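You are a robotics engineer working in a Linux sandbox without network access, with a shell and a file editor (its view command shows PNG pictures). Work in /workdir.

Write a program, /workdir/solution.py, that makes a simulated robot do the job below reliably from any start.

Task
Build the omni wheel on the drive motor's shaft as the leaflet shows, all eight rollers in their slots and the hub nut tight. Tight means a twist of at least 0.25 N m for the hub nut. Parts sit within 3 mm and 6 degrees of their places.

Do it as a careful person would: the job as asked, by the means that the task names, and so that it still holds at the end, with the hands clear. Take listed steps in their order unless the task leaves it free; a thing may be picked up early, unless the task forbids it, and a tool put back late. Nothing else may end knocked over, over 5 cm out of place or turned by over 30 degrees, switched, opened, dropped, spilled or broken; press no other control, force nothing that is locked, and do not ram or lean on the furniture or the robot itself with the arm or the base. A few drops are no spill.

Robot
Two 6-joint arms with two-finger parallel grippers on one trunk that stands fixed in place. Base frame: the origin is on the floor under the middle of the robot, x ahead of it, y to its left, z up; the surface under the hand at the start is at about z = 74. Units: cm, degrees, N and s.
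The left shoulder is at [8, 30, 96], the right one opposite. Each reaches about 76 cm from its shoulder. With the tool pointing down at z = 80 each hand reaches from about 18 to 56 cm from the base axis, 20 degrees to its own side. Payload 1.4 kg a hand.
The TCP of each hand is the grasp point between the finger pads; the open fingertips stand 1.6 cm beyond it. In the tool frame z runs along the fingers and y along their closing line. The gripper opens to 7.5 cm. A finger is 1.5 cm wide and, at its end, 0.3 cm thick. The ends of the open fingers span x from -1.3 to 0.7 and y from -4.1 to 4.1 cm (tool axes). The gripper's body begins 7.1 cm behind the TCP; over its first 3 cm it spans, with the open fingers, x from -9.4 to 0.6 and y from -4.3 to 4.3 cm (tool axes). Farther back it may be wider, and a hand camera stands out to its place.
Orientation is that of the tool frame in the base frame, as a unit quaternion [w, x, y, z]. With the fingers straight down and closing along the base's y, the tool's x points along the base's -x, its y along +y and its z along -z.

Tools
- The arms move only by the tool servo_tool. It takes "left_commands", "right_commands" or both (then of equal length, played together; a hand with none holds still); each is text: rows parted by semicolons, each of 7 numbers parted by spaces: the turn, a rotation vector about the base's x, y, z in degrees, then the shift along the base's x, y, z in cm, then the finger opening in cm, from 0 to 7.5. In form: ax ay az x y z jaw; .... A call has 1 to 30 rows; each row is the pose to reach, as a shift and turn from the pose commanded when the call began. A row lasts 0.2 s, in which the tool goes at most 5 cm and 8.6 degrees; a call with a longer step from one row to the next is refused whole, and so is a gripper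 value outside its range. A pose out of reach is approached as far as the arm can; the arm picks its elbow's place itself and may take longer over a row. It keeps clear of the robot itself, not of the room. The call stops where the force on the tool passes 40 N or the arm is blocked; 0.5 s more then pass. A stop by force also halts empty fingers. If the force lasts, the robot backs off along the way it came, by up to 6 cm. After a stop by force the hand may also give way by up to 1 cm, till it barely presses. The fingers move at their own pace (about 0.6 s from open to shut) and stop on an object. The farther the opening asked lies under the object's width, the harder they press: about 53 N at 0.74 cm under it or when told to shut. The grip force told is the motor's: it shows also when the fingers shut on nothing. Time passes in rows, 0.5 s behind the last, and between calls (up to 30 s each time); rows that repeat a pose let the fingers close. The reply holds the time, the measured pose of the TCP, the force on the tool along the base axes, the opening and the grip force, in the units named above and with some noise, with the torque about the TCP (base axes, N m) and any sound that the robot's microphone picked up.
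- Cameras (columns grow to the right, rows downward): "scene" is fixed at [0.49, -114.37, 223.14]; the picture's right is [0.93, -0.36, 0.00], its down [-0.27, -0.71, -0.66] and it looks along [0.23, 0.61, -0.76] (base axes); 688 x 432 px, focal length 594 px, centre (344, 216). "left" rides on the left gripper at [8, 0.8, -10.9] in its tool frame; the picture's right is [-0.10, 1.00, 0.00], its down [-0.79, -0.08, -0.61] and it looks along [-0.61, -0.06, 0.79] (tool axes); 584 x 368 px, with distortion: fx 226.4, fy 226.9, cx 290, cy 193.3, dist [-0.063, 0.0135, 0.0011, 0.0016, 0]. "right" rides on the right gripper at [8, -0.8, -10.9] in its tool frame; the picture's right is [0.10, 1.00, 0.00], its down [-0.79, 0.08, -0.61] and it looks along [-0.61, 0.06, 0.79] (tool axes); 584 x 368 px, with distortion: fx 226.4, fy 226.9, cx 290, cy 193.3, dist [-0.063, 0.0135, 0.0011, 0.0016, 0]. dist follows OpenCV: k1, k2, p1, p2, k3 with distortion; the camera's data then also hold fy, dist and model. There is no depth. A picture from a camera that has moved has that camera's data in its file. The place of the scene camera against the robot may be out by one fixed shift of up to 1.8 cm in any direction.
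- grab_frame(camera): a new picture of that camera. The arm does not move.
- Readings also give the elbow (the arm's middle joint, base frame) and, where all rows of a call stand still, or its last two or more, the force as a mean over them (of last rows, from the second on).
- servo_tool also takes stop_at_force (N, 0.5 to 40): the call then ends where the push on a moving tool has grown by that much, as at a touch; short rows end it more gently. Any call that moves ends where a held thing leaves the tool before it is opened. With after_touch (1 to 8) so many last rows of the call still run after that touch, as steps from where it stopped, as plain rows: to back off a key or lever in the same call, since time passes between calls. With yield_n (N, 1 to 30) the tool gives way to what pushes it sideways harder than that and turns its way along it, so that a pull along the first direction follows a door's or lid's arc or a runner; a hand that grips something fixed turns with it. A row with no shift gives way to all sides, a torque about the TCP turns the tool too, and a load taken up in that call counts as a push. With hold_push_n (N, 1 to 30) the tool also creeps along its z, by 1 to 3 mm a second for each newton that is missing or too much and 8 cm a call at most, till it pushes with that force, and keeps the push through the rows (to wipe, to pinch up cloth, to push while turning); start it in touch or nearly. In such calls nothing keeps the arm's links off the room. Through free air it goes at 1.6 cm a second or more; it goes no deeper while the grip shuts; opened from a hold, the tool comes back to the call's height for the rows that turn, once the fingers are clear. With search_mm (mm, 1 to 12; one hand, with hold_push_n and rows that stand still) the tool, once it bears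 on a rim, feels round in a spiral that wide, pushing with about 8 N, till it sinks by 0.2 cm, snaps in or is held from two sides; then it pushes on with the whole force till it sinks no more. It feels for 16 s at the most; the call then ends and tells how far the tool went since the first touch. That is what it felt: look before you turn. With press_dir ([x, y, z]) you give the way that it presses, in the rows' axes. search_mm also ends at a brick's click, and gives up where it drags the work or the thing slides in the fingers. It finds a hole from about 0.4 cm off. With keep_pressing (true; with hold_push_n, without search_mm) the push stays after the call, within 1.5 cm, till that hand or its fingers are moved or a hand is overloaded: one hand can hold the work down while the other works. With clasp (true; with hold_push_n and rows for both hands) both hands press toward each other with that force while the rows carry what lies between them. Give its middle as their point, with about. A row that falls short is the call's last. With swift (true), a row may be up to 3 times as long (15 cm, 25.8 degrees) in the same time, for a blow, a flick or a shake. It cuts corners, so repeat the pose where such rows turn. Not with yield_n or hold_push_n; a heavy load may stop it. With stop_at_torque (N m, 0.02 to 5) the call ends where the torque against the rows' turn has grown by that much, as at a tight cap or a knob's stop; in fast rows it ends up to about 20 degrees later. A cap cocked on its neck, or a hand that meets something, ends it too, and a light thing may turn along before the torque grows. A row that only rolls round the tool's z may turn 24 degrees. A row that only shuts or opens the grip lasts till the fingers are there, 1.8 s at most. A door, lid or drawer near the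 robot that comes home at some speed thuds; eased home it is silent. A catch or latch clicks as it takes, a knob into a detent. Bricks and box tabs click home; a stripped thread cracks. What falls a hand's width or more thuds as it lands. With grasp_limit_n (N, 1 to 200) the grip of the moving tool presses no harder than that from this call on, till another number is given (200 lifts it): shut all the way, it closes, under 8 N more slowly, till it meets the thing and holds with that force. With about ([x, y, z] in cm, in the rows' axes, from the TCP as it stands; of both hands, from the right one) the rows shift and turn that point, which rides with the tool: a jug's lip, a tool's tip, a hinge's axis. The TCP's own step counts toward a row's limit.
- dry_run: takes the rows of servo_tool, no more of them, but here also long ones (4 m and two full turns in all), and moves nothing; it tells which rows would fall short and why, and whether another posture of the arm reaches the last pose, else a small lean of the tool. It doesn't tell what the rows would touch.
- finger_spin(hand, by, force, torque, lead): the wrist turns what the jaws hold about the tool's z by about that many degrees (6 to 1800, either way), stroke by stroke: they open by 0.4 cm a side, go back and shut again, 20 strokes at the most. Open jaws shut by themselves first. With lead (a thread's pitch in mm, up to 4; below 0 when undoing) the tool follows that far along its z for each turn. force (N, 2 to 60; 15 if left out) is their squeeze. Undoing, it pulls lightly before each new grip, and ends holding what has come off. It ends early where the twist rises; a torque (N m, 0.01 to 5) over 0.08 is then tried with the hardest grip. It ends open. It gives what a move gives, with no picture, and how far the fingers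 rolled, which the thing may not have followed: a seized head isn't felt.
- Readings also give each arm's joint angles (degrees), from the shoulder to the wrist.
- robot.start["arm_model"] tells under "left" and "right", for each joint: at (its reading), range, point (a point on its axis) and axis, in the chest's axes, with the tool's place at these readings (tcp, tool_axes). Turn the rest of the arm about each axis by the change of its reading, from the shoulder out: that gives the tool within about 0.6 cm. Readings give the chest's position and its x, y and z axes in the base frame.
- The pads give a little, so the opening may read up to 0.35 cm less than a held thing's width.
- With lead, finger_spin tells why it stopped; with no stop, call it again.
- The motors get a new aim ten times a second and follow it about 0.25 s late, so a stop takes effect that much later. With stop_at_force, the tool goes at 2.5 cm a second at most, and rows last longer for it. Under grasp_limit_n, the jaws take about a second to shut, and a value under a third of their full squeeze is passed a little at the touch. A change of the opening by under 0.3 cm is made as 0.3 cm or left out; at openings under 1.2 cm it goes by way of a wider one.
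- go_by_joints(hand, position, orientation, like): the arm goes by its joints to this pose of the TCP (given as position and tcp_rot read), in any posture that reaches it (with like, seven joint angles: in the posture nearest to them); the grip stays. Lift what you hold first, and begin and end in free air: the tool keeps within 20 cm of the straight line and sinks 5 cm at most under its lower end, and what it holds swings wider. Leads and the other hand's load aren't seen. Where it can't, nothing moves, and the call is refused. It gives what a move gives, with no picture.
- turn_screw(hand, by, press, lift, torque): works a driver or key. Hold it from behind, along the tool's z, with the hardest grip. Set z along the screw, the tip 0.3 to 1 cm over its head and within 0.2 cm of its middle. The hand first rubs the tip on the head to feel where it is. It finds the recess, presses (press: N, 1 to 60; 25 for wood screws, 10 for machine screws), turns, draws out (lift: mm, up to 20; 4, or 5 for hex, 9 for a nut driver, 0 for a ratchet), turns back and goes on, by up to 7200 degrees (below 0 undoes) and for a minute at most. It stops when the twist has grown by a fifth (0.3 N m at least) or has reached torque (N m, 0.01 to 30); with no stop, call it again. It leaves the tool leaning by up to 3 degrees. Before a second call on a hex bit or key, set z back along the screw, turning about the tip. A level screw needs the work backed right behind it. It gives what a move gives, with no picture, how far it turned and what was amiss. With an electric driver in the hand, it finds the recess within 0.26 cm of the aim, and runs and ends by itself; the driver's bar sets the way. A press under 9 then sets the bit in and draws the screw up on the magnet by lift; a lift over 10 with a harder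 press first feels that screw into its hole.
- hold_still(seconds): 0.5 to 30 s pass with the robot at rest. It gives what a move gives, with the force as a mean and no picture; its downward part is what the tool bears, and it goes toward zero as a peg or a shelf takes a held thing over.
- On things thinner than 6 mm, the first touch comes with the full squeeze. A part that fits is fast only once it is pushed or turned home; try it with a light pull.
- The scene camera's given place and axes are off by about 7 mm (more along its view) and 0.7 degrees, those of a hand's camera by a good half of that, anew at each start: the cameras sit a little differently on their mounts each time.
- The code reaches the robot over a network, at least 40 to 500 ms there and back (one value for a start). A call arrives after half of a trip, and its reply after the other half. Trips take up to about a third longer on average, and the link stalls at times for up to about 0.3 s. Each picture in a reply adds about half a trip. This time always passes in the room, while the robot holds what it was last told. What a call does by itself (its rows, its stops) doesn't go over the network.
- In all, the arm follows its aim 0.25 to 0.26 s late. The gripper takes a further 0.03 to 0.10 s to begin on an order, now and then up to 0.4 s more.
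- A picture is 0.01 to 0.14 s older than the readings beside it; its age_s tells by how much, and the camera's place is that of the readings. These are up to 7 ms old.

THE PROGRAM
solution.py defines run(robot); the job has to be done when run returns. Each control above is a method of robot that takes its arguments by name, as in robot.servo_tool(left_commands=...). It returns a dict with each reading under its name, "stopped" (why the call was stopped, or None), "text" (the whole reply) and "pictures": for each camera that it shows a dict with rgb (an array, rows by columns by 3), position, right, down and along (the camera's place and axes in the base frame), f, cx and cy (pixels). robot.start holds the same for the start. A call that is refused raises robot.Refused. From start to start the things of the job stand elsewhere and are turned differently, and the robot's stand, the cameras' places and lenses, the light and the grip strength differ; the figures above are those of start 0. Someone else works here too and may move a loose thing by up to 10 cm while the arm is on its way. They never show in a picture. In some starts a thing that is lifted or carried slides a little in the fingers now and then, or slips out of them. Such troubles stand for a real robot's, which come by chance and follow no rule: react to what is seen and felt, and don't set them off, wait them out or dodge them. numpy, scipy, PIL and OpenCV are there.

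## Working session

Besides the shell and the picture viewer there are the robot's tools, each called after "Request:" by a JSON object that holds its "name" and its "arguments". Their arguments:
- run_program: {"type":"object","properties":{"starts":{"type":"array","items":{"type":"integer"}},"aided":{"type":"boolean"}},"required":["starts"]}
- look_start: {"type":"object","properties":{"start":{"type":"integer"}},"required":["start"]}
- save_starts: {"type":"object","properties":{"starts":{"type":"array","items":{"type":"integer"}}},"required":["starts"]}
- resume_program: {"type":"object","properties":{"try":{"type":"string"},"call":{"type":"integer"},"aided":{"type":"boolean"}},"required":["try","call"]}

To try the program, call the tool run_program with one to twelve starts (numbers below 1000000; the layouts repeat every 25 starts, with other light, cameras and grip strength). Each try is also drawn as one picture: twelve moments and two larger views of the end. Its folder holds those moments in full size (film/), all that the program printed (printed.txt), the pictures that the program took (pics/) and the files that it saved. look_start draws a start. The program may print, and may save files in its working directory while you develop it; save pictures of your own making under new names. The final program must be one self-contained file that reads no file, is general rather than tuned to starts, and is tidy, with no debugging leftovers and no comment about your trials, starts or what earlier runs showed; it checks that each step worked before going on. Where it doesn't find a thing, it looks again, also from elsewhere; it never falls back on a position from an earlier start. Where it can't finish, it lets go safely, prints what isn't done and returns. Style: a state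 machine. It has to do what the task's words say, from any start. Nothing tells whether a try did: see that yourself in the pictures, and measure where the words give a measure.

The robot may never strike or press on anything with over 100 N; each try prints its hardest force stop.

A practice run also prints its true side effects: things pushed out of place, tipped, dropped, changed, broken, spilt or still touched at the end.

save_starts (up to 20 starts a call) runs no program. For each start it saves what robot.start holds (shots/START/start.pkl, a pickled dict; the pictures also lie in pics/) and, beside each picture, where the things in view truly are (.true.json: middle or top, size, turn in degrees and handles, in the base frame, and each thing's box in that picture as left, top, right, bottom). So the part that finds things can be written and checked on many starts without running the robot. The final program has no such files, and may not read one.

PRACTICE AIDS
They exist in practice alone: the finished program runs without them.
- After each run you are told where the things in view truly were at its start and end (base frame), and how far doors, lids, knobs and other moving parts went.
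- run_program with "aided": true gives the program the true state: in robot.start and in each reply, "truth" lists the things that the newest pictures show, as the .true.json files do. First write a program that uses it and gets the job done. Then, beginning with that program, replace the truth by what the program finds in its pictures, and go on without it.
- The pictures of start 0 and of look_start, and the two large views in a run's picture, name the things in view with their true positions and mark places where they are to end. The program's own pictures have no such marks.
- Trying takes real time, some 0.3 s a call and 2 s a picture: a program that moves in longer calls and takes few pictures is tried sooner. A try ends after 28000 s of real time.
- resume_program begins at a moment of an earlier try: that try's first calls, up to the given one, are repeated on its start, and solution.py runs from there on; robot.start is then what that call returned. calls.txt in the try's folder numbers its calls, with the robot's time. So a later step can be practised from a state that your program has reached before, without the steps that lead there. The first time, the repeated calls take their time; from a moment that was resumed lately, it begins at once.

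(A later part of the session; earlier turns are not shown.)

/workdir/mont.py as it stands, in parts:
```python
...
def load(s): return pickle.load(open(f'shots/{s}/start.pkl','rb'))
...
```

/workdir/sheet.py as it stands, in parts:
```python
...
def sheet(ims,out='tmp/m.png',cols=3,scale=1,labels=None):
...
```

```bash
cd /workdir && ls -la && cat kin.py && cat vis.py
```

```text
total 100
drwxr-xr-x  8 agent agent  4096 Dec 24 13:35 .
drwxr-xr-x 22 root  root   4096 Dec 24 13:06 ..
drwxr-xr-x  2 agent agent  4096 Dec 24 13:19 __pycache__
-rw-r--r--  1 agent agent  2028 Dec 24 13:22 cal.py
-rw-r--r--  1 agent agent   964 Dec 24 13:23 cal2.py
-rw-r--r--  1 agent agent  1015 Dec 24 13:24 cal3.py
-rw-r--r--  1 agent agent  2181 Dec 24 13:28 cal4.py
-rw-r--r--  1 agent agent  2011 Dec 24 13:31 cal5.py
-rw-r--r--  1 agent agent  1189 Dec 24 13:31 cal6.py
-rw-r--r--  1 agent agent  2023 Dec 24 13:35 cal7.py
-rw-r--r--  1 agent agent  4373 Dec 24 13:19 kin.py
-rw-r--r--  1 agent agent  1004 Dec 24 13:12 lay.py
-rw-r--r--  1 agent agent   368 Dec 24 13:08 mont.py
-rw-r--r--  1 agent agent  1104 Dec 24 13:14 ortho.py
drwxr-xr-x  2 agent agent  4096 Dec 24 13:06 pics
drwxr-xr-x 12 agent agent  4096 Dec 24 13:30 runs
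-rw-r--r--  1 agent agent   651 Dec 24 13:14 sheet.py
drwxr-xr-x 27 agent agent  4096 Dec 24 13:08 shots
-rw-r--r--  1 agent agent  1136 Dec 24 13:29 solution.py
drwxr-xr-x  3 agent agent  4096 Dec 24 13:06 start0
drwxr-xr-x  2 agent agent  4096 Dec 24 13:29 tmp
-rw-r--r--  1 agent agent 11346 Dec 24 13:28 vis.py
import numpy as np
from scipy.spatial.transform import Rotation as Rot
def q2R(q): return Rot.from_quat([q[1],q[2],q[3],q[0]]).as_matrix()
def rv2R(v): return Rot.from_rotvec(v,degrees=True).as_matrix()
def R2rv(R): return Rot.from_matrix(R).as_rotvec(degrees=True)
def Rz(a): return rv2R([0,0,a])
def Ry(a): return rv2R([0,a,0])
def Rx(a): return rv2R([a,0,0])
DOWN=np.diag([-1.,1,-1])
class Kin:
    # canonical joints: azimuth, shoulder, elbow, wrist pitch, wrist side, roll
    def __init__(s,h):
        s.base=np.array([6.,30. if h=='left' else -30.,96.]); s.sg=-1 if h=='left' else 1
        s.L1=26.4; s.L2=np.hypot(24.5,6.0); s.bend=np.degrees(np.arctan2(6,24.5)); s.L3=7.4; s.O=np.array([-4.4,0,-16.63])
    def from_read(s,j): return np.array([s.sg*j[0],j[1],j[3],j[4],-s.sg*(j[5]-90),-s.sg*j[6]])
    def fk(s,q):
        a=np.radians(q); b=a[1]+a[2]-np.radians(s.bend); c=a[1]+a[2]+a[3]
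        r=2+s.L1*np.sin(a[1])+s.L2*np.sin(b)+s.L3*np.sin(c); z=s.L1*np.cos(a[1])+s.L2*np.cos(b)+s.L3*np.cos(c)
        R=Rz(q[0])@Ry(q[1]+q[2]+q[3]-180)@Rx(q[4])@Rz(q[5])@DOWN
        return s.base+np.array([r*np.cos(a[0]),r*np.sin(a[0]),z])-R@s.O,R
    def ik(s,p,R):
        O=np.asarray(p)+R@s.O-s.base; az=np.arctan2(O[1],O[0])
        M=Rz(-np.degrees(az))@R@DOWN
        pit=np.arctan2(M[0,2],M[2,2]); side=np.arcsin(-M[1,2]); roll=np.arctan2(M[1,0],M[1,1])
        r=np.hypot(O[0],O[1])-2+s.L3*np.sin(pit); z=O[2]+s.L3*np.cos(pit)
        c=(r*r+z*z-s.L1**2-s.L2**2)/(2*s.L1*s.L2)
        if abs(c)>1: return None
        e=np.arccos(c); sh=np.arctan2(r,z)-np.arctan2(s.L2*np.sin(e),s.L1+s.L2*np.cos(e))
        q=np.degrees([az,sh,e,0,side,roll]); q[2]+=s.bend; q[3]=180+np.degrees(pit)-q[1]-q[2]
        return q
    def ok(s,q): return q is not None and q[2]>30 and q[2]<165 and abs(q[3])<85 and abs(q[4])<80 and abs(q[5])<114
class B:
    def __init__(s,robot):
        s.r=robot; s.last=robot.start; s.log=[]; s.K={h:Kin(h) for h in('left','right')}; s.jaw={'left':7.5,'right':7.5}
    def pose(s,h): return np.array(s.last[h+'_position']),q2R(s.last[h+'_tcp_rot'])
    def rows(s,h,rows,**kw):
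        s.last=s.r.servo_tool(**{h+'_commands':';'.join(' '.join('%.3f'%v for v in r) for r in rows)},**kw); return s.last
    def move(s,h,p,R,jaw=None,joint=True,wait=3,step=4,v=True,**kw):
        if jaw is not None: s.jaw[h]=jaw
        p=np.array(p,float);K=s.K[h]
        p0,R0=s.pose(h); q0=K.ik(p0,R0); q1=K.ik(p,R)
        if not K.ok(q1): print('UNREACHABLE',h,p,q1); return False
        for n in range(1,100):
            if joint: P=[K.fk(q0+(q1-q0)*k/n) for k in range(n+1)]
            else: P=[(p0+(p-p0)*k/n,rv2R(R2rv(R@R0.T)*k/n)@R0) for k in range(n+1)]
            if all(np.linalg.norm(a[0]-b[0])<step and np.linalg.norm(R2rv(a[1]@b[1].T))<7.5 for a,b in zip(P,P[1:])): break
        P+= [P[-1]]*wait
        while len(P)>1:
            c=P[:21]; s.rows(h,[[*R2rv(a[1]@c[0][1].T),*(a[0]-c[0][0]),s.jaw[h]] for a in c[1:]],**kw); P=P[20:]
            if s.last['stopped']: break
        p1,R1=s.pose(h)
        if v: print('move',h,np.round(p,2),'err',np.round(p1-p,2),np.round(R2rv(R1@R.T),2),s.last['stopped'],s.last['time'],s.last[h+'_wrist_force'])
        return True
    def pic(s,h,tag):
        r=s.r.grab_frame(camera=h)
        s.log.append((tag,h,r,s.last))
class C(B):
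    """tracks the commanded pose"""
    def __init__(s,robot):
        super().__init__(robot); s.cmd={h:s.pose(h) for h in s.K}; s.rec=[]
    def q(s,h): return s.K[h].ik(*s.pose(h))
    def qc(s,h): return s.K[h].ik(*s.cmd[h])
    def play(s,h,P,**kw):
        while P:
            c=P[:30];P=P[30:];p0,R0=s.cmd[h]
            s.rows(h,[[*R2rv(R@R0.T),*(p-p0),s.jaw[h]] for p,R in c],**kw); s.cmd[h]=c[-1]
            s.rec.append((h,s.qc(h),s.q(h),s.last[h+'_wrist_force'],s.last[h+'_torque'],s.last['time']))
            if s.last['stopped']: print('STOP',s.last['stopped']);break
    def toq(s,h,q1,wait=2,step=4,**kw):
        K=s.K[h];q0=s.qc(h)
        for n in range(1,100):
            P=[K.fk(q0+(q1-q0)*k/n) for k in range(n+1)]
            if all(np.linalg.norm(a[0]-b[0])<step and np.linalg.norm(R2rv(a[1]@b[1].T))<7.5 for a,b in zip(P,P[1:])): break
        s.play(h,P[1:]+[P[-1]]*wait,**kw)
    def go(s,h,p,R,**kw):
        q=s.K[h].ik(p,R)
        if not s.K[h].ok(q): print('UNREACHABLE',h,p,q); return False
        s.toq(h,q,**kw); return True
import numpy as np, cv2
from scipy.spatial import ConvexHull
from scipy.ndimage import map_coordinates, gaussian_filter1d
from kin import *
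def T_(R=np.eye(3),t=(0,0,0)):
    T=np.eye(4);T[:3,:3]=R;T[:3,3]=t;return T
def inv(T): return T_(T[:3,:3].T,-T[:3,:3].T@T[:3,3])
def app(T,X): return np.asarray(X)@T[:3,:3].T+T[:3,3]
def unit(v): return v/np.maximum(np.linalg.norm(v,axis=-1,keepdims=True),1e-9)
class Pic:
    def __init__(s,p):
        s.rgb=p['rgb'].astype(np.float32); s.f=np.array([p['f'],p.get('fy',p['f'])]); s.c=np.array([p['cx'],p['cy']])
        s.k=np.array(p.get('dist',np.zeros(5)),float)
        s.T=T_(Rot.from_matrix(np.array([p['right'],p['down'],p['along']]).T).as_matrix(),p['position'])
    def proj(s,X):
        z=np.maximum(X[...,2],0.3);x=X[...,0]/z;y=X[...,1]/z
        k1,k2,p1,p2,_=s.k; r2=np.minimum(x*x+y*y,4); g=1+k1*r2+k2*r2*r2
        return np.stack([x*g+2*p1*x*y+p2*(r2+2*x*x),y*g+p1*(r2+2*y*y)+2*p2*x*y],-1)*s.f+s.c
    def rays(s,uv):
        K=np.array([[s.f[0],0,s.c[0]],[0,s.f[1],s.c[1]],[0,0,1]])
        xy=cv2.undistortPoints(np.asarray(uv,np.float64).reshape(-1,1,2),K,s.k).reshape(-1,2)
        return unit(np.c_[xy,np.ones(len(xy))])
def prism(poly,z0,z1): return np.array([[x,y,z] for z in (z0,z1) for x,y in poly])
def box(x0,x1,y0,y1,z0,z1): return prism([(x0,y0),(x1,y0),(x1,y1),(x0,y1)],z0,z1)
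def lathe(prof,n=32): return np.array([[r*np.cos(a),r*np.sin(a),z] for r,z in prof for a in np.arange(n)*2*np.pi/n])
def turned(V,deg): return V@Rz(deg).T
class Model:
    def __init__(s,solids,step=0.2):
        s.V=np.vstack([v for v,m in solids]); s.planes=[]; s.mat=np.array([m for v,m in solids]); s.ball=[]
        E=[];off=0
        for k,(v,m) in enumerate(solids):
            h=ConvexHull(v); eq=h.equations; s.planes.append(eq[np.unique(eq.round(4)+0.0,axis=0,return_index=True)[1]])
            c=v.mean(0); s.ball.append([*c,np.linalg.norm(v-c,axis=1).max()])
            for i,(tri,nb) in enumerate(zip(h.simplices,h.neighbors)):
                for j in range(3):
                    if nb[j]>i and eq[i,:3]@eq[nb[j],:3]<0.99995:
                        a,b=tri[(j+1)%3],tri[(j+2)%3]; L=np.linalg.norm(v[a]-v[b]); n=max(1,int(round(L/step)))
                        E+=[(a+off,b+off,(f+.5)/n,k,*eq[i,:3],*eq[nb[j],:3]) for f in range(n)]
            off+=len(v)
        s.ball=np.array(s.ball);E=np.array(E); a,b,f=E[:,0].astype(int),E[:,1].astype(int),E[:,2:3]
        P=s.V[a]*(1-f)+s.V[b]*f; D=unit(s.V[b]-s.V[a]); n1,n2=E[:,4:7],E[:,7:10]
        smooth=(n1*n2).sum(1)>0.9
        e2=np.cross(D,n1); ang=(np.arange(16)+.37)*np.pi/8
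        ring=P[:,None]+0.012*(np.cos(ang)[:,None]*n1[:,None]+np.sin(ang)[:,None]*e2[:,None])
        fill=s.inside(ring.reshape(-1,3)).reshape(len(P),16).sum(1)
        keep=np.where(smooth,fill<=8,(fill<=7)|((fill>=10)&(fill<=14)))
        s.a,s.b,s.fr=a[keep],b[keep],f[keep]
        s.P,s.D,s.n1,s.n2,s.smooth,s.solid=P[keep],D[keep],n1[keep],n2[keep],smooth[keep],E[keep,3].astype(int)
    def inside(s,X):
        out=np.zeros(len(X),bool)
        for pl,b in zip(s.planes,s.ball):
            i=np.flatnonzero(((X-b[:3])**2).sum(1)<(b[3]+.01)**2)
            out[i]|=(X[i]@pl[:,:3].T+pl[:,3]).max(1)<1e-4
        return out
    def cast(s,o,d):
        t=np.full(len(d),np.inf); k=np.full(len(d),-1); nrm=np.zeros((len(d),3))
        c=s.ball[:,:3]-o; near=(c*c).sum(1)-(d@c.T)**2<s.ball[:,3]**2
        for j in np.flatnonzero(near.any(0)):
            i=np.flatnonzero(near[:,j]); pl=s.planes[j]
            den=d[i]@pl[:,:3].T; den[np.abs(den)<1e-9]=1e-9; tt=-(pl[:,:3]@o+pl[:,3])/den
            ent=np.where(den<0,tt,-np.inf); f=ent.argmax(1); t0=ent[np.arange(len(i)),f]; t1=np.where(den>0,tt,np.inf).min(1)
            ok=(t0<t1)&(t0>0)&(t0<t[i]); i=i[ok]; t[i]=t0[ok]; k[i]=j; nrm[i]=pl[f[ok],:3]
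        return t,k,nrm
    def visible(s,pic,T):
        o=inv(T)[:3,3]; v=s.P-o; L=np.linalg.norm(v,axis=1); v=v/L[:,None]
        f1,f2=(s.n1*v).sum(1)<0,(s.n2*v).sum(1)<0
        X=app(T,s.P); uv=pic.proj(X); H,W=pic.rgb.shape[:2]
        i=np.flatnonzero(np.where(s.smooth,f1!=f2,f1|f2)&(X[:,2]>2)&(uv>3).all(1)&(uv<[W-4,H-4]).all(1))
        if len(i)==0: return None
        i=i[s.cast(o,v[i])[0]>L[i]-np.where(s.smooth[i],0.6,0.08)]
        if len(i)==0: return None
        tg=pic.proj(X[i]+0.01*s.D[i]@T[:3,:3].T)-uv[i]; n=unit(tg[:,::-1]*[1,-1])
        side=[s.cast(o,pic.rays(uv[i]+g*n)@T[:3,:3]) for g in (-1.2,1.2)]
        flip=side[1][0]<side[0][0]; n[flip]*=-1
        m=[np.where(sd[1]>=0,s.mat[sd[1]],'') for sd in side]
        m_in,m_out=np.where(flip,m[1],m[0]),np.where(flip,m[0],m[1])
        real=(m_in!='')&((m_in!=m_out)|((side[0][2]*side[1][2]).sum(1)<0.8))
        return i[real],n[real],m_in[real],m_out[real]
def draw(pic,items,scale=3,alpha=1.5):
    im=cv2.resize(cv2.convertScaleAbs(pic.rgb,alpha=alpha),None,fx=scale,fy=scale,interpolation=cv2.INTER_CUBIC)
    for M,T in items:
        vis=M.visible(pic,T)
        if vis is None: continue
        i,n,mi,mo=vis
        for u,a,b in zip(pic.proj(app(T,M.P[i])),mi,mo):
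            cv2.circle(im,tuple(int(round(x*8)) for x in (u+.5)*scale-.5),8,(255,0,0) if a!=b else (0,255,0),-1,cv2.LINE_AA,3)
    return im
def feature(pic,m):
    R,G,B=np.moveaxis(pic.rgb,2,0)+4
    S=R+G+B
    if m=='blue': return (B-R)/100
    if m=='yellow': return (G-1.6*B)/70
    if m=='red': return (R-2*G)/100
    if m in('dark','finger'): return -S/250
    if m in('gray','metal'): return (1.0*B-0.75*R)/40
    return S/200
def measure(pic,M,T,rng,inner):
    vis=M.visible(pic,T)
    if vis is None: return None
    i,n,mi,mo=vis; uv=pic.proj(app(T,M.P[i])); ss=np.arange(-rng-2,rng+2.01,0.5)
    pts=uv[:,None]+ss[:,None]*n[:,None]; g=np.zeros(pts.shape[:2]); tg=n[:,::-1]*[1,-1]
    def prof(F,k): return gaussian_filter1d(sum(map_coordinates(F,np.moveaxis(pts[k]+o*tg[k][:,None],2,0)[::-1],order=1,mode='nearest') for o in(-1,0,1))/3,1.2,axis=1,order=1)*2
    for m in set(mi):
        k=(mi==m)&(mo!=m); g[k]=-prof(feature(pic,m),k)
    k=mi==mo
    if inner: g[k]=np.abs(prof(np.log(pic.rgb.sum(2)+15),k))
    sc=g*np.exp(-0.5*(ss/rng)**2); sc[:,:4]=sc[:,-4:]=-1
    j=np.clip(sc.argmax(1),1,len(ss)-2); r=np.arange(len(j)); a,b,c=g[r,j-1],g[r,j],g[r,j+1]
    ok=(b>0.05)&(b>=a)&(b>=c); d=ss[j]+0.25*(a-c)/np.minimum(a-2*b+c,-1e-6)
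    return i[ok],n[ok],(uv+d[:,None]*n)[ok],(mi!=mo)[ok],b[ok]
def step(T,x): return T_(rv2R(x[:3])@T[:3,:3],T[:3,3]+x[3:6])
def fit(pic,M,T,rngs=(12,8,5,3,2,2),prior=(4,1.5)):
    T0=T;bias=0
    for rng in rngs:
        ms=measure(pic,M,T,rng,rng<=2)
        if ms is None: return T,0,None
        i,n,uv,sil,st=ms
        res=lambda T:((pic.proj(app(T,M.P[i]))-uv)*n).sum(1)
        for it in range(4):
            r=res(T); J=np.stack([(res(step(T,e*1e-2))-r)/1e-2 for e in np.eye(6)]+[sil*1.0],1); r=r+bias*sil
            w=np.minimum(st/0.15,1)/(1+(r/(0.25*rng))**2)/(0.5*rng)**2
            W0=np.r_[[prior[0]**-2]*3,[prior[1]**-2]*3,4]; x0=np.r_[R2rv(T[:3,:3]@T0[:3,:3].T),T[:3,3]-T0[:3,3],bias]
            x=-np.linalg.solve(J.T@(J*w[:,None])+np.diag(W0),J.T@(w*r)+W0*x0); T=step(T,x); bias+=x[6]
    return T,bias,ms
T22=np.tan(np.pi/8);C22=np.cos(np.pi/8)
def half(pts): return [(u,v if v is not None else u*T22) for u,v in pts]
def spokes(p,mat,chan):
    S=[];L=p['Lh'];u0=(L+p['sw']/C22)/T22
    for k in range(8):
        S.append((turned(box(p['rh']-.1,u0/C22+.3,-p['sw'],p['sw'],p.get('z0',0),p['hs']),45*k+22.5),mat))
        for sg in (1,-1):
            parts=[(u0-.3,p['Ri'],p['hs']),(p['Ri'],p['Rc'],p['hf']),(p['Rc'],p['Ro'],p['ho'])] if chan else [(u0-.3,p['Ro'],p['hs'])]
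            for a,b,h in parts: S.append((turned(prism(half([(a,L),(b,L),(b,None),(a,None)]),0,h)*[1,sg,1],45*k),mat))
    return S
def ringsq(r,a,z0,z1,mat):
    arc=[(r*np.cos(t),r*np.sin(t)) for t in np.linspace(-np.pi/4,np.pi/4,11)]
    return [(turned(prism([(a,-a)]+arc+[(a,a)],z0,z1),90*k),mat) for k in range(4)]
def blue(p):
    a,b=p['a'],p['b']
    return spokes(p,'blue',True)+ringsq(p['rh'],a,0,p['hh'],'blue')+[(turned(prism([(a,-a),(b,-b),(b,b),(a,a)],p['hh'],p['H']),90*k),'blue') for k in range(4)]
def cover(p): return spokes(p,'yellow',False)+ringsq(p['rh'],p['a'],0,p['H'],'yellow')
PB=dict(rh=2.6,hh=1.17,b=1.3,H=2.8,a=.715,sw=.3,hs=1.12,Lh=1.7,Ri=5.72,Rc=6.29,Ro=6.65,hf=.6,ho=1.12)
PC=dict(rh=2.62,H=1.76,a=1.32,sw=.3,hs=.78,Lh=1.7,Ro=6.65)
def coarse(pic,M,T,mat,yaws=(0,),shifts=range(-30,31,3)):
    F=cv2.GaussianBlur(feature(pic,mat),(0,0),2.5);best=(-1e9,T)
    for y in yaws:
        Ty=T@T_(Rz(y)); i,n,mi,mo=M.visible(pic,Ty); k=(mi==mat)&(mo!=mat); uv=pic.proj(app(Ty,M.P[i[k]]));n=n[k]
        for du in shifts:
            for dv in shifts:
                g=lambda o:map_coordinates(F,(uv+[du,dv]+o*n).T[::-1],order=0,mode='nearest')
                sc=(g(-3)-g(3)).mean()
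                if sc>best[0]:
                    c=Ty[:3,3];r=pic.rays(pic.proj(c)+[du,dv])[0];rv=np.degrees(np.cross(unit(c),r)); best=(sc,T_(rv2R(rv))@Ty)
    return best[1]
def cyl(r,z0,z1,n=32): return lathe([(r,z0),(r,z1)],n)
def sq(a): return [(a,a),(-a,a),(-a,-a),(a,-a)]
def motor(p):
    a=p['a'];c=p['ch']
    return [(box(-p['w'],p['w'],-p['w'],p['w'],0,p['z0']),'gray'),(cyl(p['r1'],p['z0'],p['z1']),'dark'),(cyl(p['r2'],p['z1'],p['z2']),'metal'),(cyl(p['r3'],p['z2'],p['z3']),'metal'),
      (np.vstack([prism(sq(a),p['z3'],p['z4']-c),prism(sq(a-c),p['z4'],p['z4'])[:4]]),'metal'),(lathe([(p['r5'],p['z4']),(p['r5'],p['z5']-.15),(p['r5']-.12,p['z5'])],20),'metal')]
PM=dict(w=5,z0=.6,r1=2.42,z1=4.4,r2=2.68,z2=6.62,r3=1.8,z3=7.65,a=.69,ch=.13,z4=10.38,r5=.41,z5=12.67)
def roller(p,pins=True):
    X=lambda V:V[:,[2,0,1]]
    S=[(X(lathe([(p['r']-(p['r']-p['re'])*f*f,p['L']*f) for f in np.linspace(-1,1,7)],24)),'dark')]
    if pins: S+=[(X(cyl(p['rw'],-p['Lw'],p['Lw'],16)),'white'),(X(cyl(p['rp'],-p['Lp'],p['Lp'],16)),'pin')]
    return S
def cradle(p,rollers=(0,1,2,3)):
    S=[(box(-p['w'],p['w'],-9,9,0,p['z0']),'gray')];ys=(np.arange(4)-1.5)*4.6
    for sg in(1,-1):
        e=[-9]+[y+d for y in ys for d in(-p['n'],p['n'])]+[9]
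        S+=[(box(p['x0'],p['x1'],-9,9,p['z0'],p['zn'])*[sg,1,1],'gray')]+[(box(p['x0'],p['x1'],e[i],e[i+1],p['zn'],p['H'])*[sg,1,1],'gray') for i in range(0,10,2)]
    for k in rollers: S+=[(v+[0,ys[k],p['zr']],m) for v,m in roller(p)]
    return S
PR=dict(r=1.3,re=1.1,L=1.6,rw=.65,Lw=1.66,rp=.25,Lp=2.15,w=3.1,z0=.5,x0=1.72,x1=2.46,zn=1.85,H=2.3,n=.32,zr=2.1)
def nut(p):
    S=[];n=int(p['n'])
    for k in range(n):
        a=np.linspace(-1,1,5); r=p['r']-p['d']*a*a
        S.append((turned(prism([(p['a']*np.cos(t),p['a']*np.sin(t)) for t in(np.pi/n,-np.pi/n)]+list(zip(r*np.cos(a*np.pi/n),r*np.sin(a*np.pi/n))),0,p['H']),360*k/n),'red'))
    return S
PN=dict(n=12,r=2.4,d=.2,a=.4,H=1.75)
def fingers(p,w):
    S=[]
    lv=[(z,p['a%d'%k],p['b%d'%k],p['t%d'%k]) for k,z in enumerate((1.6,-0.8,-5.3))]
    for sg in(1,-1):
        for l0,l1 in zip(lv,lv[1:]):
            S.append((np.array([q for z,a,b,t in(l0,l1) for q in[(a,0,z),(b,0,z),(b,t,z),(a,t,z)]])*[1,sg,1]+[0,sg*(w/2+p['g']),0],'finger'))
    return S
PF=dict(a0=-.5,b0=.6,t0=.2,a1=-2.4,b1=.8,t1=.6,a2=-6.1,b2=1.5,t2=2.1,g=0)
def mount(h):
    s=1 if h=='left' else -1
    return T_(Rot.from_matrix(np.array([[-0.10*s,1,0],[-0.79,-0.08*s,-0.61],[-0.61,-0.06*s,0.79]]).T).as_matrix(),[8,0.8*s,-10.9])
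```

```bash
cd /workdir && cat cal.py && cat solution.py && cat sheet.py && ls runs
```

```text
import pickle,sys
from vis import *
from sheet import sheet
from scipy.optimize import least_squares
np.set_printoptions(precision=2,suppress=True,linewidth=200)
def bundle(build,p,pics,Ts,free,iters=4,r0=(8,5,3,2),pw=5):
    p=dict(p)
    for it in range(iters):
        M=Model(build(p)); out=[fit(pc,M,T,r0 if it==0 else (3,2.01,2)) for pc,T in zip(pics,Ts)]; Ts=[o[0] for o in out]
        ms=[measure(pc,M,T,3 if it<iters-2 else 2,True) for pc,T in zip(pics,Ts)]
        def Pts(p): V=np.vstack([v for v,m in build(p)]); return V[M.a]*(1-M.fr)+V[M.b]*M.fr
        P0=Pts(p); dP=np.array([(Pts({**p,k:p[k]+1e-3})-P0)/1e-3 for k in free]); nf=len(free)
        def res(x):
            P=P0+np.tensordot(x[:nf],dP,1); r=[x[:nf]*pw]
            for j,(pc,T,m) in enumerate(zip(pics,Ts,ms)):
                i,n,uv,sil,st=m; r.append(((pc.proj(app(step(T,x[nf+1+6*j:nf+7+6*j]),P[i]))-uv)*n).sum(1)+x[nf]*sil)
            return np.concatenate(r)
        s=least_squares(res,np.zeros(nf+1+6*len(pics)),loss='cauchy',f_scale=0.5,max_nfev=30)
        for k,d in zip(free,s.x): p[k]+=d
        Ts=[step(T,s.x[nf+1+6*j:nf+7+6*j]) for j,T in enumerate(Ts)]
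    print({k:round(float(v),3) for k,v in p.items()},'bias',s.x[nf],'med',np.median(abs(s.fun)))
    return p,Ts
def report(pics,Ts,Tw):
    for pc,T in zip(pics,Ts):
        Tc=Tw@inv(T); print('cam err pos',Tc[:3,3]-pc.T[:3,3],'rot',R2rv(Tc[:3,:3]@pc.T[:3,:3].T))
if __name__=='__main__':
    L=pickle.load(open('runs/005_start6/log.pkl','rb')); g=lambda i:Pic(L[i][2]['pictures'][L[i][1]])
    ims=[]
    for build,P,ids,Tw,mat in [(blue,PB,range(5),T_(Rz(-97),[30.8,22.7,74]),'blue'),(cover,PC,(14,15,16),T_(Rz(-52),[33.8,4.6,74]),'yellow')]:
        pics=[g(i) for i in ids];M=Model(build(P))
        Ts=[fit(pc,M,coarse(pc,M,inv(pc.T)@Tw,mat))[0] for pc in pics]
        p,Ts=bundle(build,P,pics,Ts,[k for k in P if k!='Ro'],6); report(pics,Ts,Tw)
        M=Model(build(p)); ims+=[draw(pc,[(M,T)])[:600,380:1340] for pc,T in list(zip(pics,Ts))[:2]]
    sheet(ims,cols=2)
import sys,pickle
sys.path.insert(0,'/workdir')
from kin import *
def run(robot):
    b=C(robot); rng=np.random.default_rng(1)
    tr={t['name']:np.array(t['centre']) for t in (robot.start['truth']['things'] if isinstance(robot.start['truth'],dict) else robot.start['truth'])}
    for h in('left','right'): b.go(h,[30,35 if h=='left' else -35,100],DOWN)
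    for h,sg,nm in(('left',1,'slotted wheel half'),('right',-1,'wheel cover')):
        n=0
        while n<24:
            t=tr[nm]
            az=np.degrees(np.arctan2(t[1]-30*sg,t[0]-6)); tilt=rng.uniform(0,35); td=az+rng.uniform(-70,70)
            R=rv2R(tilt*np.array([np.sin(np.radians(td)),-np.cos(np.radians(td)),0]))@Rz(az+rng.uniform(-105,105))@DOWN
            v=R@(np.array([-0.61,0,0.79])-rng.uniform(.3,.55)*np.array([-0.79,0,-0.61]));v/=np.linalg.norm(v)
            p=t-v*rng.uniform(17,30)-R@np.array([8,0,-10.9])
            if not b.K[h].ok(b.K[h].ik(p,R)) or p[2]<91 or p[0]>63: continue
            b.go(h,p,R,wait=4); b.pic(h,'cal'); n+=1
        b.go(h,[30,35*sg,100],DOWN)
    pickle.dump(b.log,open('log.pkl','wb'));pickle.dump(b.rec,open('rec.pkl','wb'))
import sys,cv2,numpy as np
def sheet(ims,out='tmp/m.png',cols=3,scale=1,labels=None):
    o=[]
    for i,im in enumerate(ims):
        im=cv2.resize(np.ascontiguousarray(im),None,fx=scale,fy=scale,interpolation=cv2.INTER_CUBIC if scale>1 else cv2.INTER_AREA)
        cv2.putText(im,str(labels[i]) if labels else str(i),(4,18),0,0.6,(255,0,255),2); o.append(im)
    H=max(i.shape[0] for i in o);W=max(i.shape[1] for i in o)
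    o=[np.pad(i,((0,H-i.shape[0]),(0,W-i.shape[1]),(0,0))) for i in o]
    while len(o)%cols:o.append(np.zeros_like(o[0]))
    M=np.vstack([np.hstack(o[i:i+cols]) for i in range(0,len(o),cols)])
    cv2.imwrite(out,M[...,::-1])
002_start1
004_start3
005_start6
006_start6
007_start18
007_start23
007_start3
008_start11
008_start13
008_start6
```

```bash
cd /workdir && cat cal4.py cal5.py cal7.py && cat runs/008_start6/calls.txt | head -20 && ls runs/008_start6 && cat runs/008_start6/printed.txt | tail -20
```

```text
from cal import *
D=[];T0=[]
for s in (3,18,23):
    L=pickle.load(open(f'runs/007_start{s}/log.pkl','rb')); st=pickle.load(open(f'shots/{s}/start.pkl','rb'))
    for h in('left','right'):
        X=inv(T_(q2R(st[h+'_tcp_rot']),st[h+'_position']))@Pic(st['pictures'][h]).T; T0.append(inv(X))
        for l in [l for l in L if l[1]==h and l[3][h+"_width"]>1][:12]: D.append((len(T0)-1,Pic(l[2]['pictures'][h]),l[3][h+'_width']))
p=dict(PF);Ts=list(T0);free=list(p);nf=len(free)
for rng in(8,5,3,2):
    Ms={w:Model(fingers(p,w)) for g,pc,w in D}; ms=[measure(pc,Ms[w],Ts[g],rng,False) for g,pc,w in D]
    def Pts(p,w): M=Ms[w];V=np.vstack([v for v,m in fingers(p,w)]); return V[M.a]*(1-M.fr)+V[M.b]*M.fr
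    dP={w:np.array([(Pts({**p,k:p[k]+1e-3},w)-Pts(p,w))/1e-3 for k in free]) for w in Ms}
    def res(x):
        r=[x[:nf]*3]
        for g in range(6):
            T=step(Ts[g],x[nf+6*g:nf+6*g+6]); r+=[(T[:3,3]-T0[g][:3,3])/.25,R2rv(T[:3,:3]@T0[g][:3,:3].T)/.25]
        for (g,pc,w),m in zip(D,ms):
            i,n,uv,sil,st=m;k=Ms[w].P[i,2]>-4.5; P=Ms[w].P+np.tensordot(x[:nf],dP[w],1)
            r.append(((pc.proj(app(step(Ts[g],x[nf+6*g:nf+6*g+6]),P[i]))-uv)*n).sum(1)[k]*.5)
        return np.concatenate(r)
    s=least_squares(res,np.zeros(nf+36),loss='cauchy',f_scale=0.7,max_nfev=10)
    for k,d in zip(free,s.x): p[k]+=d
    Ts=[step(T,s.x[nf+6*j:nf+6+6*j]) for j,T in enumerate(Ts)]
print({k:round(float(v),3) for k,v in p.items()},np.median(abs(s.fun))*2)
for T,A in zip(Ts,T0): E=inv(A)@T; print(E[:3,3],R2rv(E[:3,:3]),inv(T)[:3,3],inv(A)[:3,3])

M=Model(fingers(p,7.5)); k=M.P[:,2]>-4.5
for a in('P','D','n1','n2','smooth','solid'): setattr(M,a,getattr(M,a)[k])
out=[]
for s in range(25):
    st=pickle.load(open(f'shots/{s}/start.pkl','rb'))
    for h in('left','right'):
        pc=Pic(st['pictures'][h]);X=inv(T_(q2R(st[h+'_tcp_rot']),st[h+'_position']))@pc.T
        T,b,ms=fit(pc,M,coarse(pc,M,inv(X),'finger',shifts=range(-15,16,3)),(8,5,3,2.1,2.1),(0.3,0.4))
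        out.append([*(inv(T)[:3,3]-X[:3,3]),*(X@T)[:3,3],*R2rv((X@T)[:3,:3]),b,pc.f[0]])
out=np.array(out);print(out.mean(0),np.median(out,0),out.std(0),sep='\n'); print(out[[6,7,36,37,46,47]])
from cal import *
import vis,json
PF=dict(a0=-.65,b0=.64,t0=.27,a1=-2.37,b1=.62,t1=.7,a2=-5.14,b2=.8,t2=2.35,g=.02)
MB=Model(blue(PB));MC=Model(cover(PC));MM=Model(motor(PM))
def gmask(pc,w,Tc):
    m=np.zeros(pc.rgb.shape[:2],np.uint8)
    for v,_ in fingers(PF,w)+[(box(-6,1.5,-7,7,-9,-5.3),0)]:
        cv2.fillConvexPoly(m,cv2.convexHull(pc.proj(app(Tc,v)).astype(np.int32)),1)
    m[250:]=1
    return cv2.dilate(m,np.ones((7,7)))
om=vis.measure
def meas(pc,M,T,rng,inner):
    r=om(pc,M,T,rng,inner)
    if r is None or not hasattr(pc,'mask'): return r
    uv=np.clip(r[2].round().astype(int),0,[583,367]);k=pc.mask[uv[:,1],uv[:,0]]==0
    return tuple(a[k] for a in r) if k.sum()>10 else None
vis.measure=meas
out={}
for s in (6,13,11):
    L=pickle.load(open(f'runs/008_start{s}/log.pkl','rb')); st=pickle.load(open(f'shots/{s}/start.pkl','rb'))
    tr={t['name']:t for c in('scene','left','right') for t in json.load(open(f'shots/{s}/pics/000_{c}.true.json'))['things']}
    W=[(M,m,T_(Rz(tr[n]['yaw']),[*tr[n]['centre'][:2],74])) for M,m,n in((MB,'blue','slotted wheel half'),(MC,'yellow','wheel cover'))]
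    for h in('left','right'):
        X=inv(T_(q2R(st[h+'_tcp_rot']),st[h+'_position']))@Pic(st['pictures'][h]).T; rows=[]
        for tag,hh,r,last in L:
            if hh!=h: continue
            pc=Pic(r['pictures'][h]);pc.mask=gmask(pc,last[h+'_width'],inv(X))
            for j,(M,m,Tw) in enumerate(W):
                T=inv(pc.T)@Tw; uv=pc.proj(T[:3,3])
                if T[2,3]<5 or np.linalg.norm(T[:3,3])>42 or not(40<uv[0]<544 and 25<uv[1]<230): continue
                try: T,b,ms=fit(pc,M,coarse(pc,M,T,m))
                except Exception as e: continue
                if ms is None: continue
                res=((pc.proj(app(T,M.P[ms[0]]))-ms[2])*ms[1]).sum(1); good=(abs(res[ms[3]]+b)<.5).sum()
                if good>120 and good>.55*ms[3].sum(): rows.append((j,Tw,T,pc.T,X,good,last))
        out[s,h]=rows; print(s,h,len(rows))
pickle.dump(out,open('tmp/cal5.pkl','wb'))
from cal import *
out=pickle.load(open('tmp/cal5.pkl','rb'))
PF=dict(a0=-.67,b0=.636,t0=.277,a1=-2.37,b1=.566,t1=.712,a2=-5.14,b2=.765,t2=2.37,g=.024)
M=Model(fingers(PF,7.5)); k=M.P[:,2]>-4.5
for a in('P','D','n1','n2','smooth','solid'): setattr(M,a,getattr(M,a)[k])
def true_pose(K,q,x,model):
    a=np.radians(q); b=a[1]+a[2]-np.radians(K.bend); c=a[1]+a[2]+a[3]
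    dq=x[:6].copy()
    if 'g' in model: dq[1]+=x[12]*np.sin(a[1])+x[13]*np.sin(b); dq[2]+=x[14]*np.sin(b); dq[3]+=x[15]*np.sin(c)
    p,R=K.fk(q+dq)
    if 'p' in model: p=K.fk(q+x[25:31])[0]
    if 'b' in model: p=p+x[16:19]
    if 't' in model: p=p+R@x[9:12]
    return T_(R,p)
for (s,h),rows in out.items():
    K=Kin(h); L=[l for l in pickle.load(open(f'runs/008_start{s}/log.pkl','rb')) if l[1]==h]; X=rows[0][4]
    ts=[]
    for l in L[:8]:
        pc=Pic(l[2]['pictures'][h]); ts.append(fit(pc,M,coarse(pc,M,inv(X),'finger',shifts=range(-15,16,3)),(8,5,3,2.1,2.1),(.3,0.4))[0])
    ts=[app(T,[0,0,0.5])-inv(X)[:3,:3]@[0,0,.5] for T in ts]
    Xt=inv(T_(inv(X)[:3,:3],np.median(ts,0)))
    dp=np.array([(Tw@inv(T)@inv(Xt))[:3,3]-(Tc@inv(X))[:3,3] for j,Tw,T,Tc,X,good,last in rows])
    print(s,h,'mount',Xt[:3,3]-X[:3,3],np.std(ts,0),'tcp err',dp.mean(0),dp.std(0))
    for model in('','t','b','bt','gbt','pb'):
        def res(x,raw=False):
            r=[]
            for j,Tw,T,Tc,X,good,last in rows:
                Tr=Tc@inv(X); q=K.ik(Tr[:3,3],Tr[:3,:3])
                P=inv(true_pose(K,q,x,model)@step(Xt,np.r_[x[6:9],0,0,0]))@step(Tw,np.r_[0,0,x[19+3*j:22+3*j],0])
                r.append(np.r_[(P[:3,3]-T[:3,3]),R2rv(P[:3,:3]@T[:3,:3].T)])
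            if raw: return np.array(r)
            return np.r_[(np.array(r)/[.05,.05,.1,.3,.3,.3]).ravel(),x[:6]/5,x[6:9]/.3,x[9:12]/1,x[12:19]/3,x[19:25]/np.tile([.3,.03,.03],2),x[25:]/1]
        sol=least_squares(res,np.zeros(31),loss='soft_l1');x=sol.x
        print('  ',model.ljust(3),'cost %4.0f'%sol.cost,'dq',x[:6],'t',x[9:12],'g',x[12:16],'b',x[16:19],x[25:] if 'p' in model else '')
1 2.0 s servo_tool
2 4.0 s servo_tool
3 6.4 s servo_tool
4 6.5 s grab_frame
5 9.1 s servo_tool
6 9.2 s grab_frame
7 10.9 s servo_tool
8 11.0 s grab_frame
9 14.0 s servo_tool
10 14.1 s grab_frame
11 16.2 s servo_tool
12 16.2 s grab_frame
13 18.7 s servo_tool
14 18.8 s grab_frame
15 22.2 s servo_tool
16 22.3 s grab_frame
17 25.1 s servo_tool
18 25.2 s grab_frame
19 28.5 s servo_tool
20 28.6 s grab_frame
calls.txt
film
film.png
log.pkl
pics
printed.txt
rec.pkl
solution.py
```

View /workdir/start0/pics/000_scene.png

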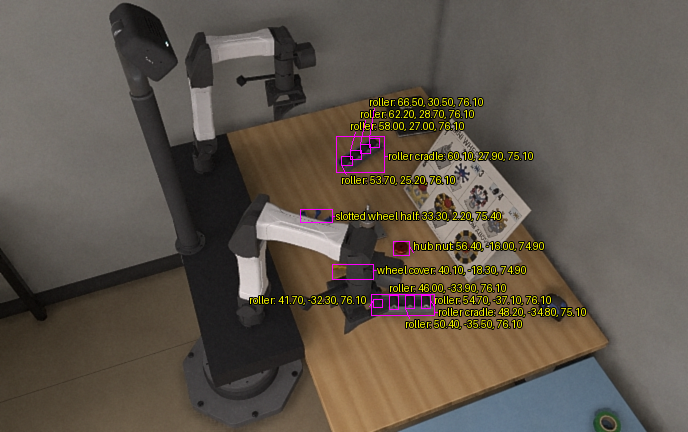

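```bash
cd /workdir && python -c "
import pickle
from sheet import sheet
L=pickle.load(open('runs/005_start6/log.pkl','rb'))
print([(i,l[0],l[1]) for i,l in enumerate(L)])
sheet([L[i][2]['pictures'][L[i][1]]['rgb'] for i in range(0,len(L),2)][:12],cols=3)
"; python - <<'E'
import json,numpy as np
for s in range(25):
    tr={}
    for c in('scene','left','right'):
        for t in json.load(open(f'/workdir/shots/{s}/pics/000_{c}.true.json'))['things']:
            tr[(t['name'],round(t['centre'][0]),round(t['centre'][1]))]=t
    print(s,[(k[0][:7],k[1],k[2],round(t['yaw'])) for k,t in tr.items() if k[0]!='roller'])
E
```

```text
[(0, 'blue', 'left'), (1, 'blue', 'left'), (2, 'blue', 'left'), (3, 'blue', 'left'), (4, 'blue', 'left'), (5, 'cradle', 'left'), (6, 'cradle', 'left'), (7, 'cradle', 'left'), (8, 'cradle', 'left'), (9, 'cradle', 'left'), (10, 'motor', 'left'), (11, 'motor', 'left'), (12, 'motor', 'left'), (13, 'motor', 'left'), (14, 'cover', 'right'), (15, 'cover', 'right'), (16, 'cover', 'right'), (17, 'nut', 'right'), (18, 'nut', 'right')]
0 [('slotted', 33, 2, 32), ('wheel c', 40, -18, 173), ('hub nut', 56, -16, 150), ('roller ', 48, -35, -110), ('roller ', 60, 28, -68)]
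1 [('slotted', 39, 34, -34), ('wheel c', 48, -1, 17), ('hub nut', 51, -34, 37), ('roller ', 53, -21, -78), ('link', 34, -71, -90), ('parts b', 40, -71, -90), ('tape me', 83, -32, -65)]
2 [('slotted', 46, 30, 165), ('wheel c', 26, 6, 90), ('hub nut', 38, 6, -97), ('roller ', 57, -14, -84), ('roller ', 38, 49, -101), ('parts b', 40, -71, -90), ('tape me', 83, -32, -65)]
3 [('slotted', 60, 26, -84), ('wheel c', 55, -4, -160), ('hub nut', 36, 0, -150), ('roller ', 46, -20, -89), ('roller ', 56, 45, -89)]
4 [('slotted', 54, 33, -145), ('wheel c', 50, -6, 146), ('hub nut', 34, 15, 19), ('roller ', 55, -26, -95), ('roller ', 41, 51, -118), ('parts b', 45, -71, -90)]
5 [('slotted', 52, 32, 62), ('wheel c', 48, -2, 111), ('hub nut', 62, 5, -139), ('roller ', 40, -25, -89), ('roller ', 50, 50, -67), ('link', 39, -71, -90), ('parts b', 45, -71, -90)]
6 [('slotted', 31, 23, -97), ('wheel c', 34, 4, -54), ('hub nut', 50, -7, -131), ('roller ', 50, -26, -77), ('roller ', 41, 47, -103), ('parts b', 40, -71, -90), ('tape me', 83, -32, -65)]
7 [('slotted', 59, 21, -46), ('wheel c', 34, -1, -96), ('hub nut', 47, -40, -85), ('roller ', 55, 41, -60), ('roller ', 51, -29, -109)]
8 [('slotted', 36, 14, 80), ('wheel c', 48, -10, 18), ('hub nut', 63, -14, -148), ('roller ', 48, -30, -75), ('roller ', 49, 42, -54)]
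9 [('slotted', 52, 13, -30), ('wheel c', 42, -20, -149), ('hub nut', 65, -34, -20), ('roller ', 42, 29, -84)]
10 [('slotted', 56, 30, 54), ('wheel c', 32, 2, -69), ('roller ', 41, -25, -60)]
11 [('slotted', 35, 18, 31), ('wheel c', 61, -8, -19), ('hub nut', 45, -31, 84), ('roller ', 42, -19, -93), ('roller ', 50, 38, -85)]
12 [('slotted', 55, 28, 105), ('wheel c', 41, -9, 53), ('hub nut', 62, -5, -95), ('roller ', 51, -31, -64), ('roller ', 44, 45, -72), ('link', 39, -76, -90)]
13 [('slotted', 49, 17, 83), ('wheel c', 34, -5, -32), ('hub nut', 47, -16, -170), ('roller ', 44, -40, -114), ('roller ', 57, 32, -105)]
14 [('slotted', 48, 22, -135), ('wheel c', 59, -14, -94), ('hub nut', 44, -18, 77), ('roller ', 51, -41, -100), ('roller ', 56, 37, -96)]
15 [('slotted', 53, 22, -14), ('wheel c', 37, -5, 101), ('hub nut', 39, -39, 4), ('roller ', 49, 42, -65), ('roller ', 55, -33, -61)]
16 [('slotted', 56, -5, -121), ('wheel c', 32, 4, -141), ('hub nut', 64, 19, -103), ('roller ', 39, -24, -61), ('parts b', 45, -71, -90)]
17 [('slotted', 38, 20, 115), ('wheel c', 58, -8, 97), ('hub nut', 67, -43, -38), ('roller ', 44, 40, -59), ('roller ', 51, -25, -70)]
18 [('slotted', 62, 23, -82), ('wheel c', 57, -13, 174), ('hub nut', 38, -13, 74), ('roller ', 55, -33, -125), ('link', 39, -81, -90), ('parts b', 45, -81, -90), ('roller ', 54, 39, -99), ('slider', 44, -93, -91)]
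19 [('slotted', 48, 22, 65), ('wheel c', 40, -10, -24), ('hub nut', 54, -16, -69), ('roller ', 53, -30, -119)]
20 [('slotted', 34, 34, -15), ('wheel c', 55, 6, -177), ('hub nut', 44, -28, -179), ('roller ', 42, -16, -55), ('roller ', 37, 51, -109), ('parts b', 40, -71, -90), ('tape me', 83, -32, -65)]
21 [('slotted', 35, 9, -23), ('wheel c', 54, -13, -47), ('hub nut', 30, -30, -25), ('roller ', 53, -38, -111), ('roller ', 50, 35, -128)]
22 [('slotted', 54, 18, -147), ('wheel c', 52, -18, -115), ('hub nut', 34, -30, -56), ('roller ', 47, 37, -66), ('roller ', 59, -38, -114)]
23 [('slotted', 52, 17, 71), ('wheel c', 57, -19, 145), ('hub nut', 63, -37, -80), ('roller ', 50, 37, -85), ('roller ', 48, -35, -85)]
24 [('slotted', 59, 14, -139), ('wheel c', 57, -17, 137), ('hub nut', 34, -13, 132), ('roller ', 46, -38, -119), ('roller ', 43, 32, -115)]
```

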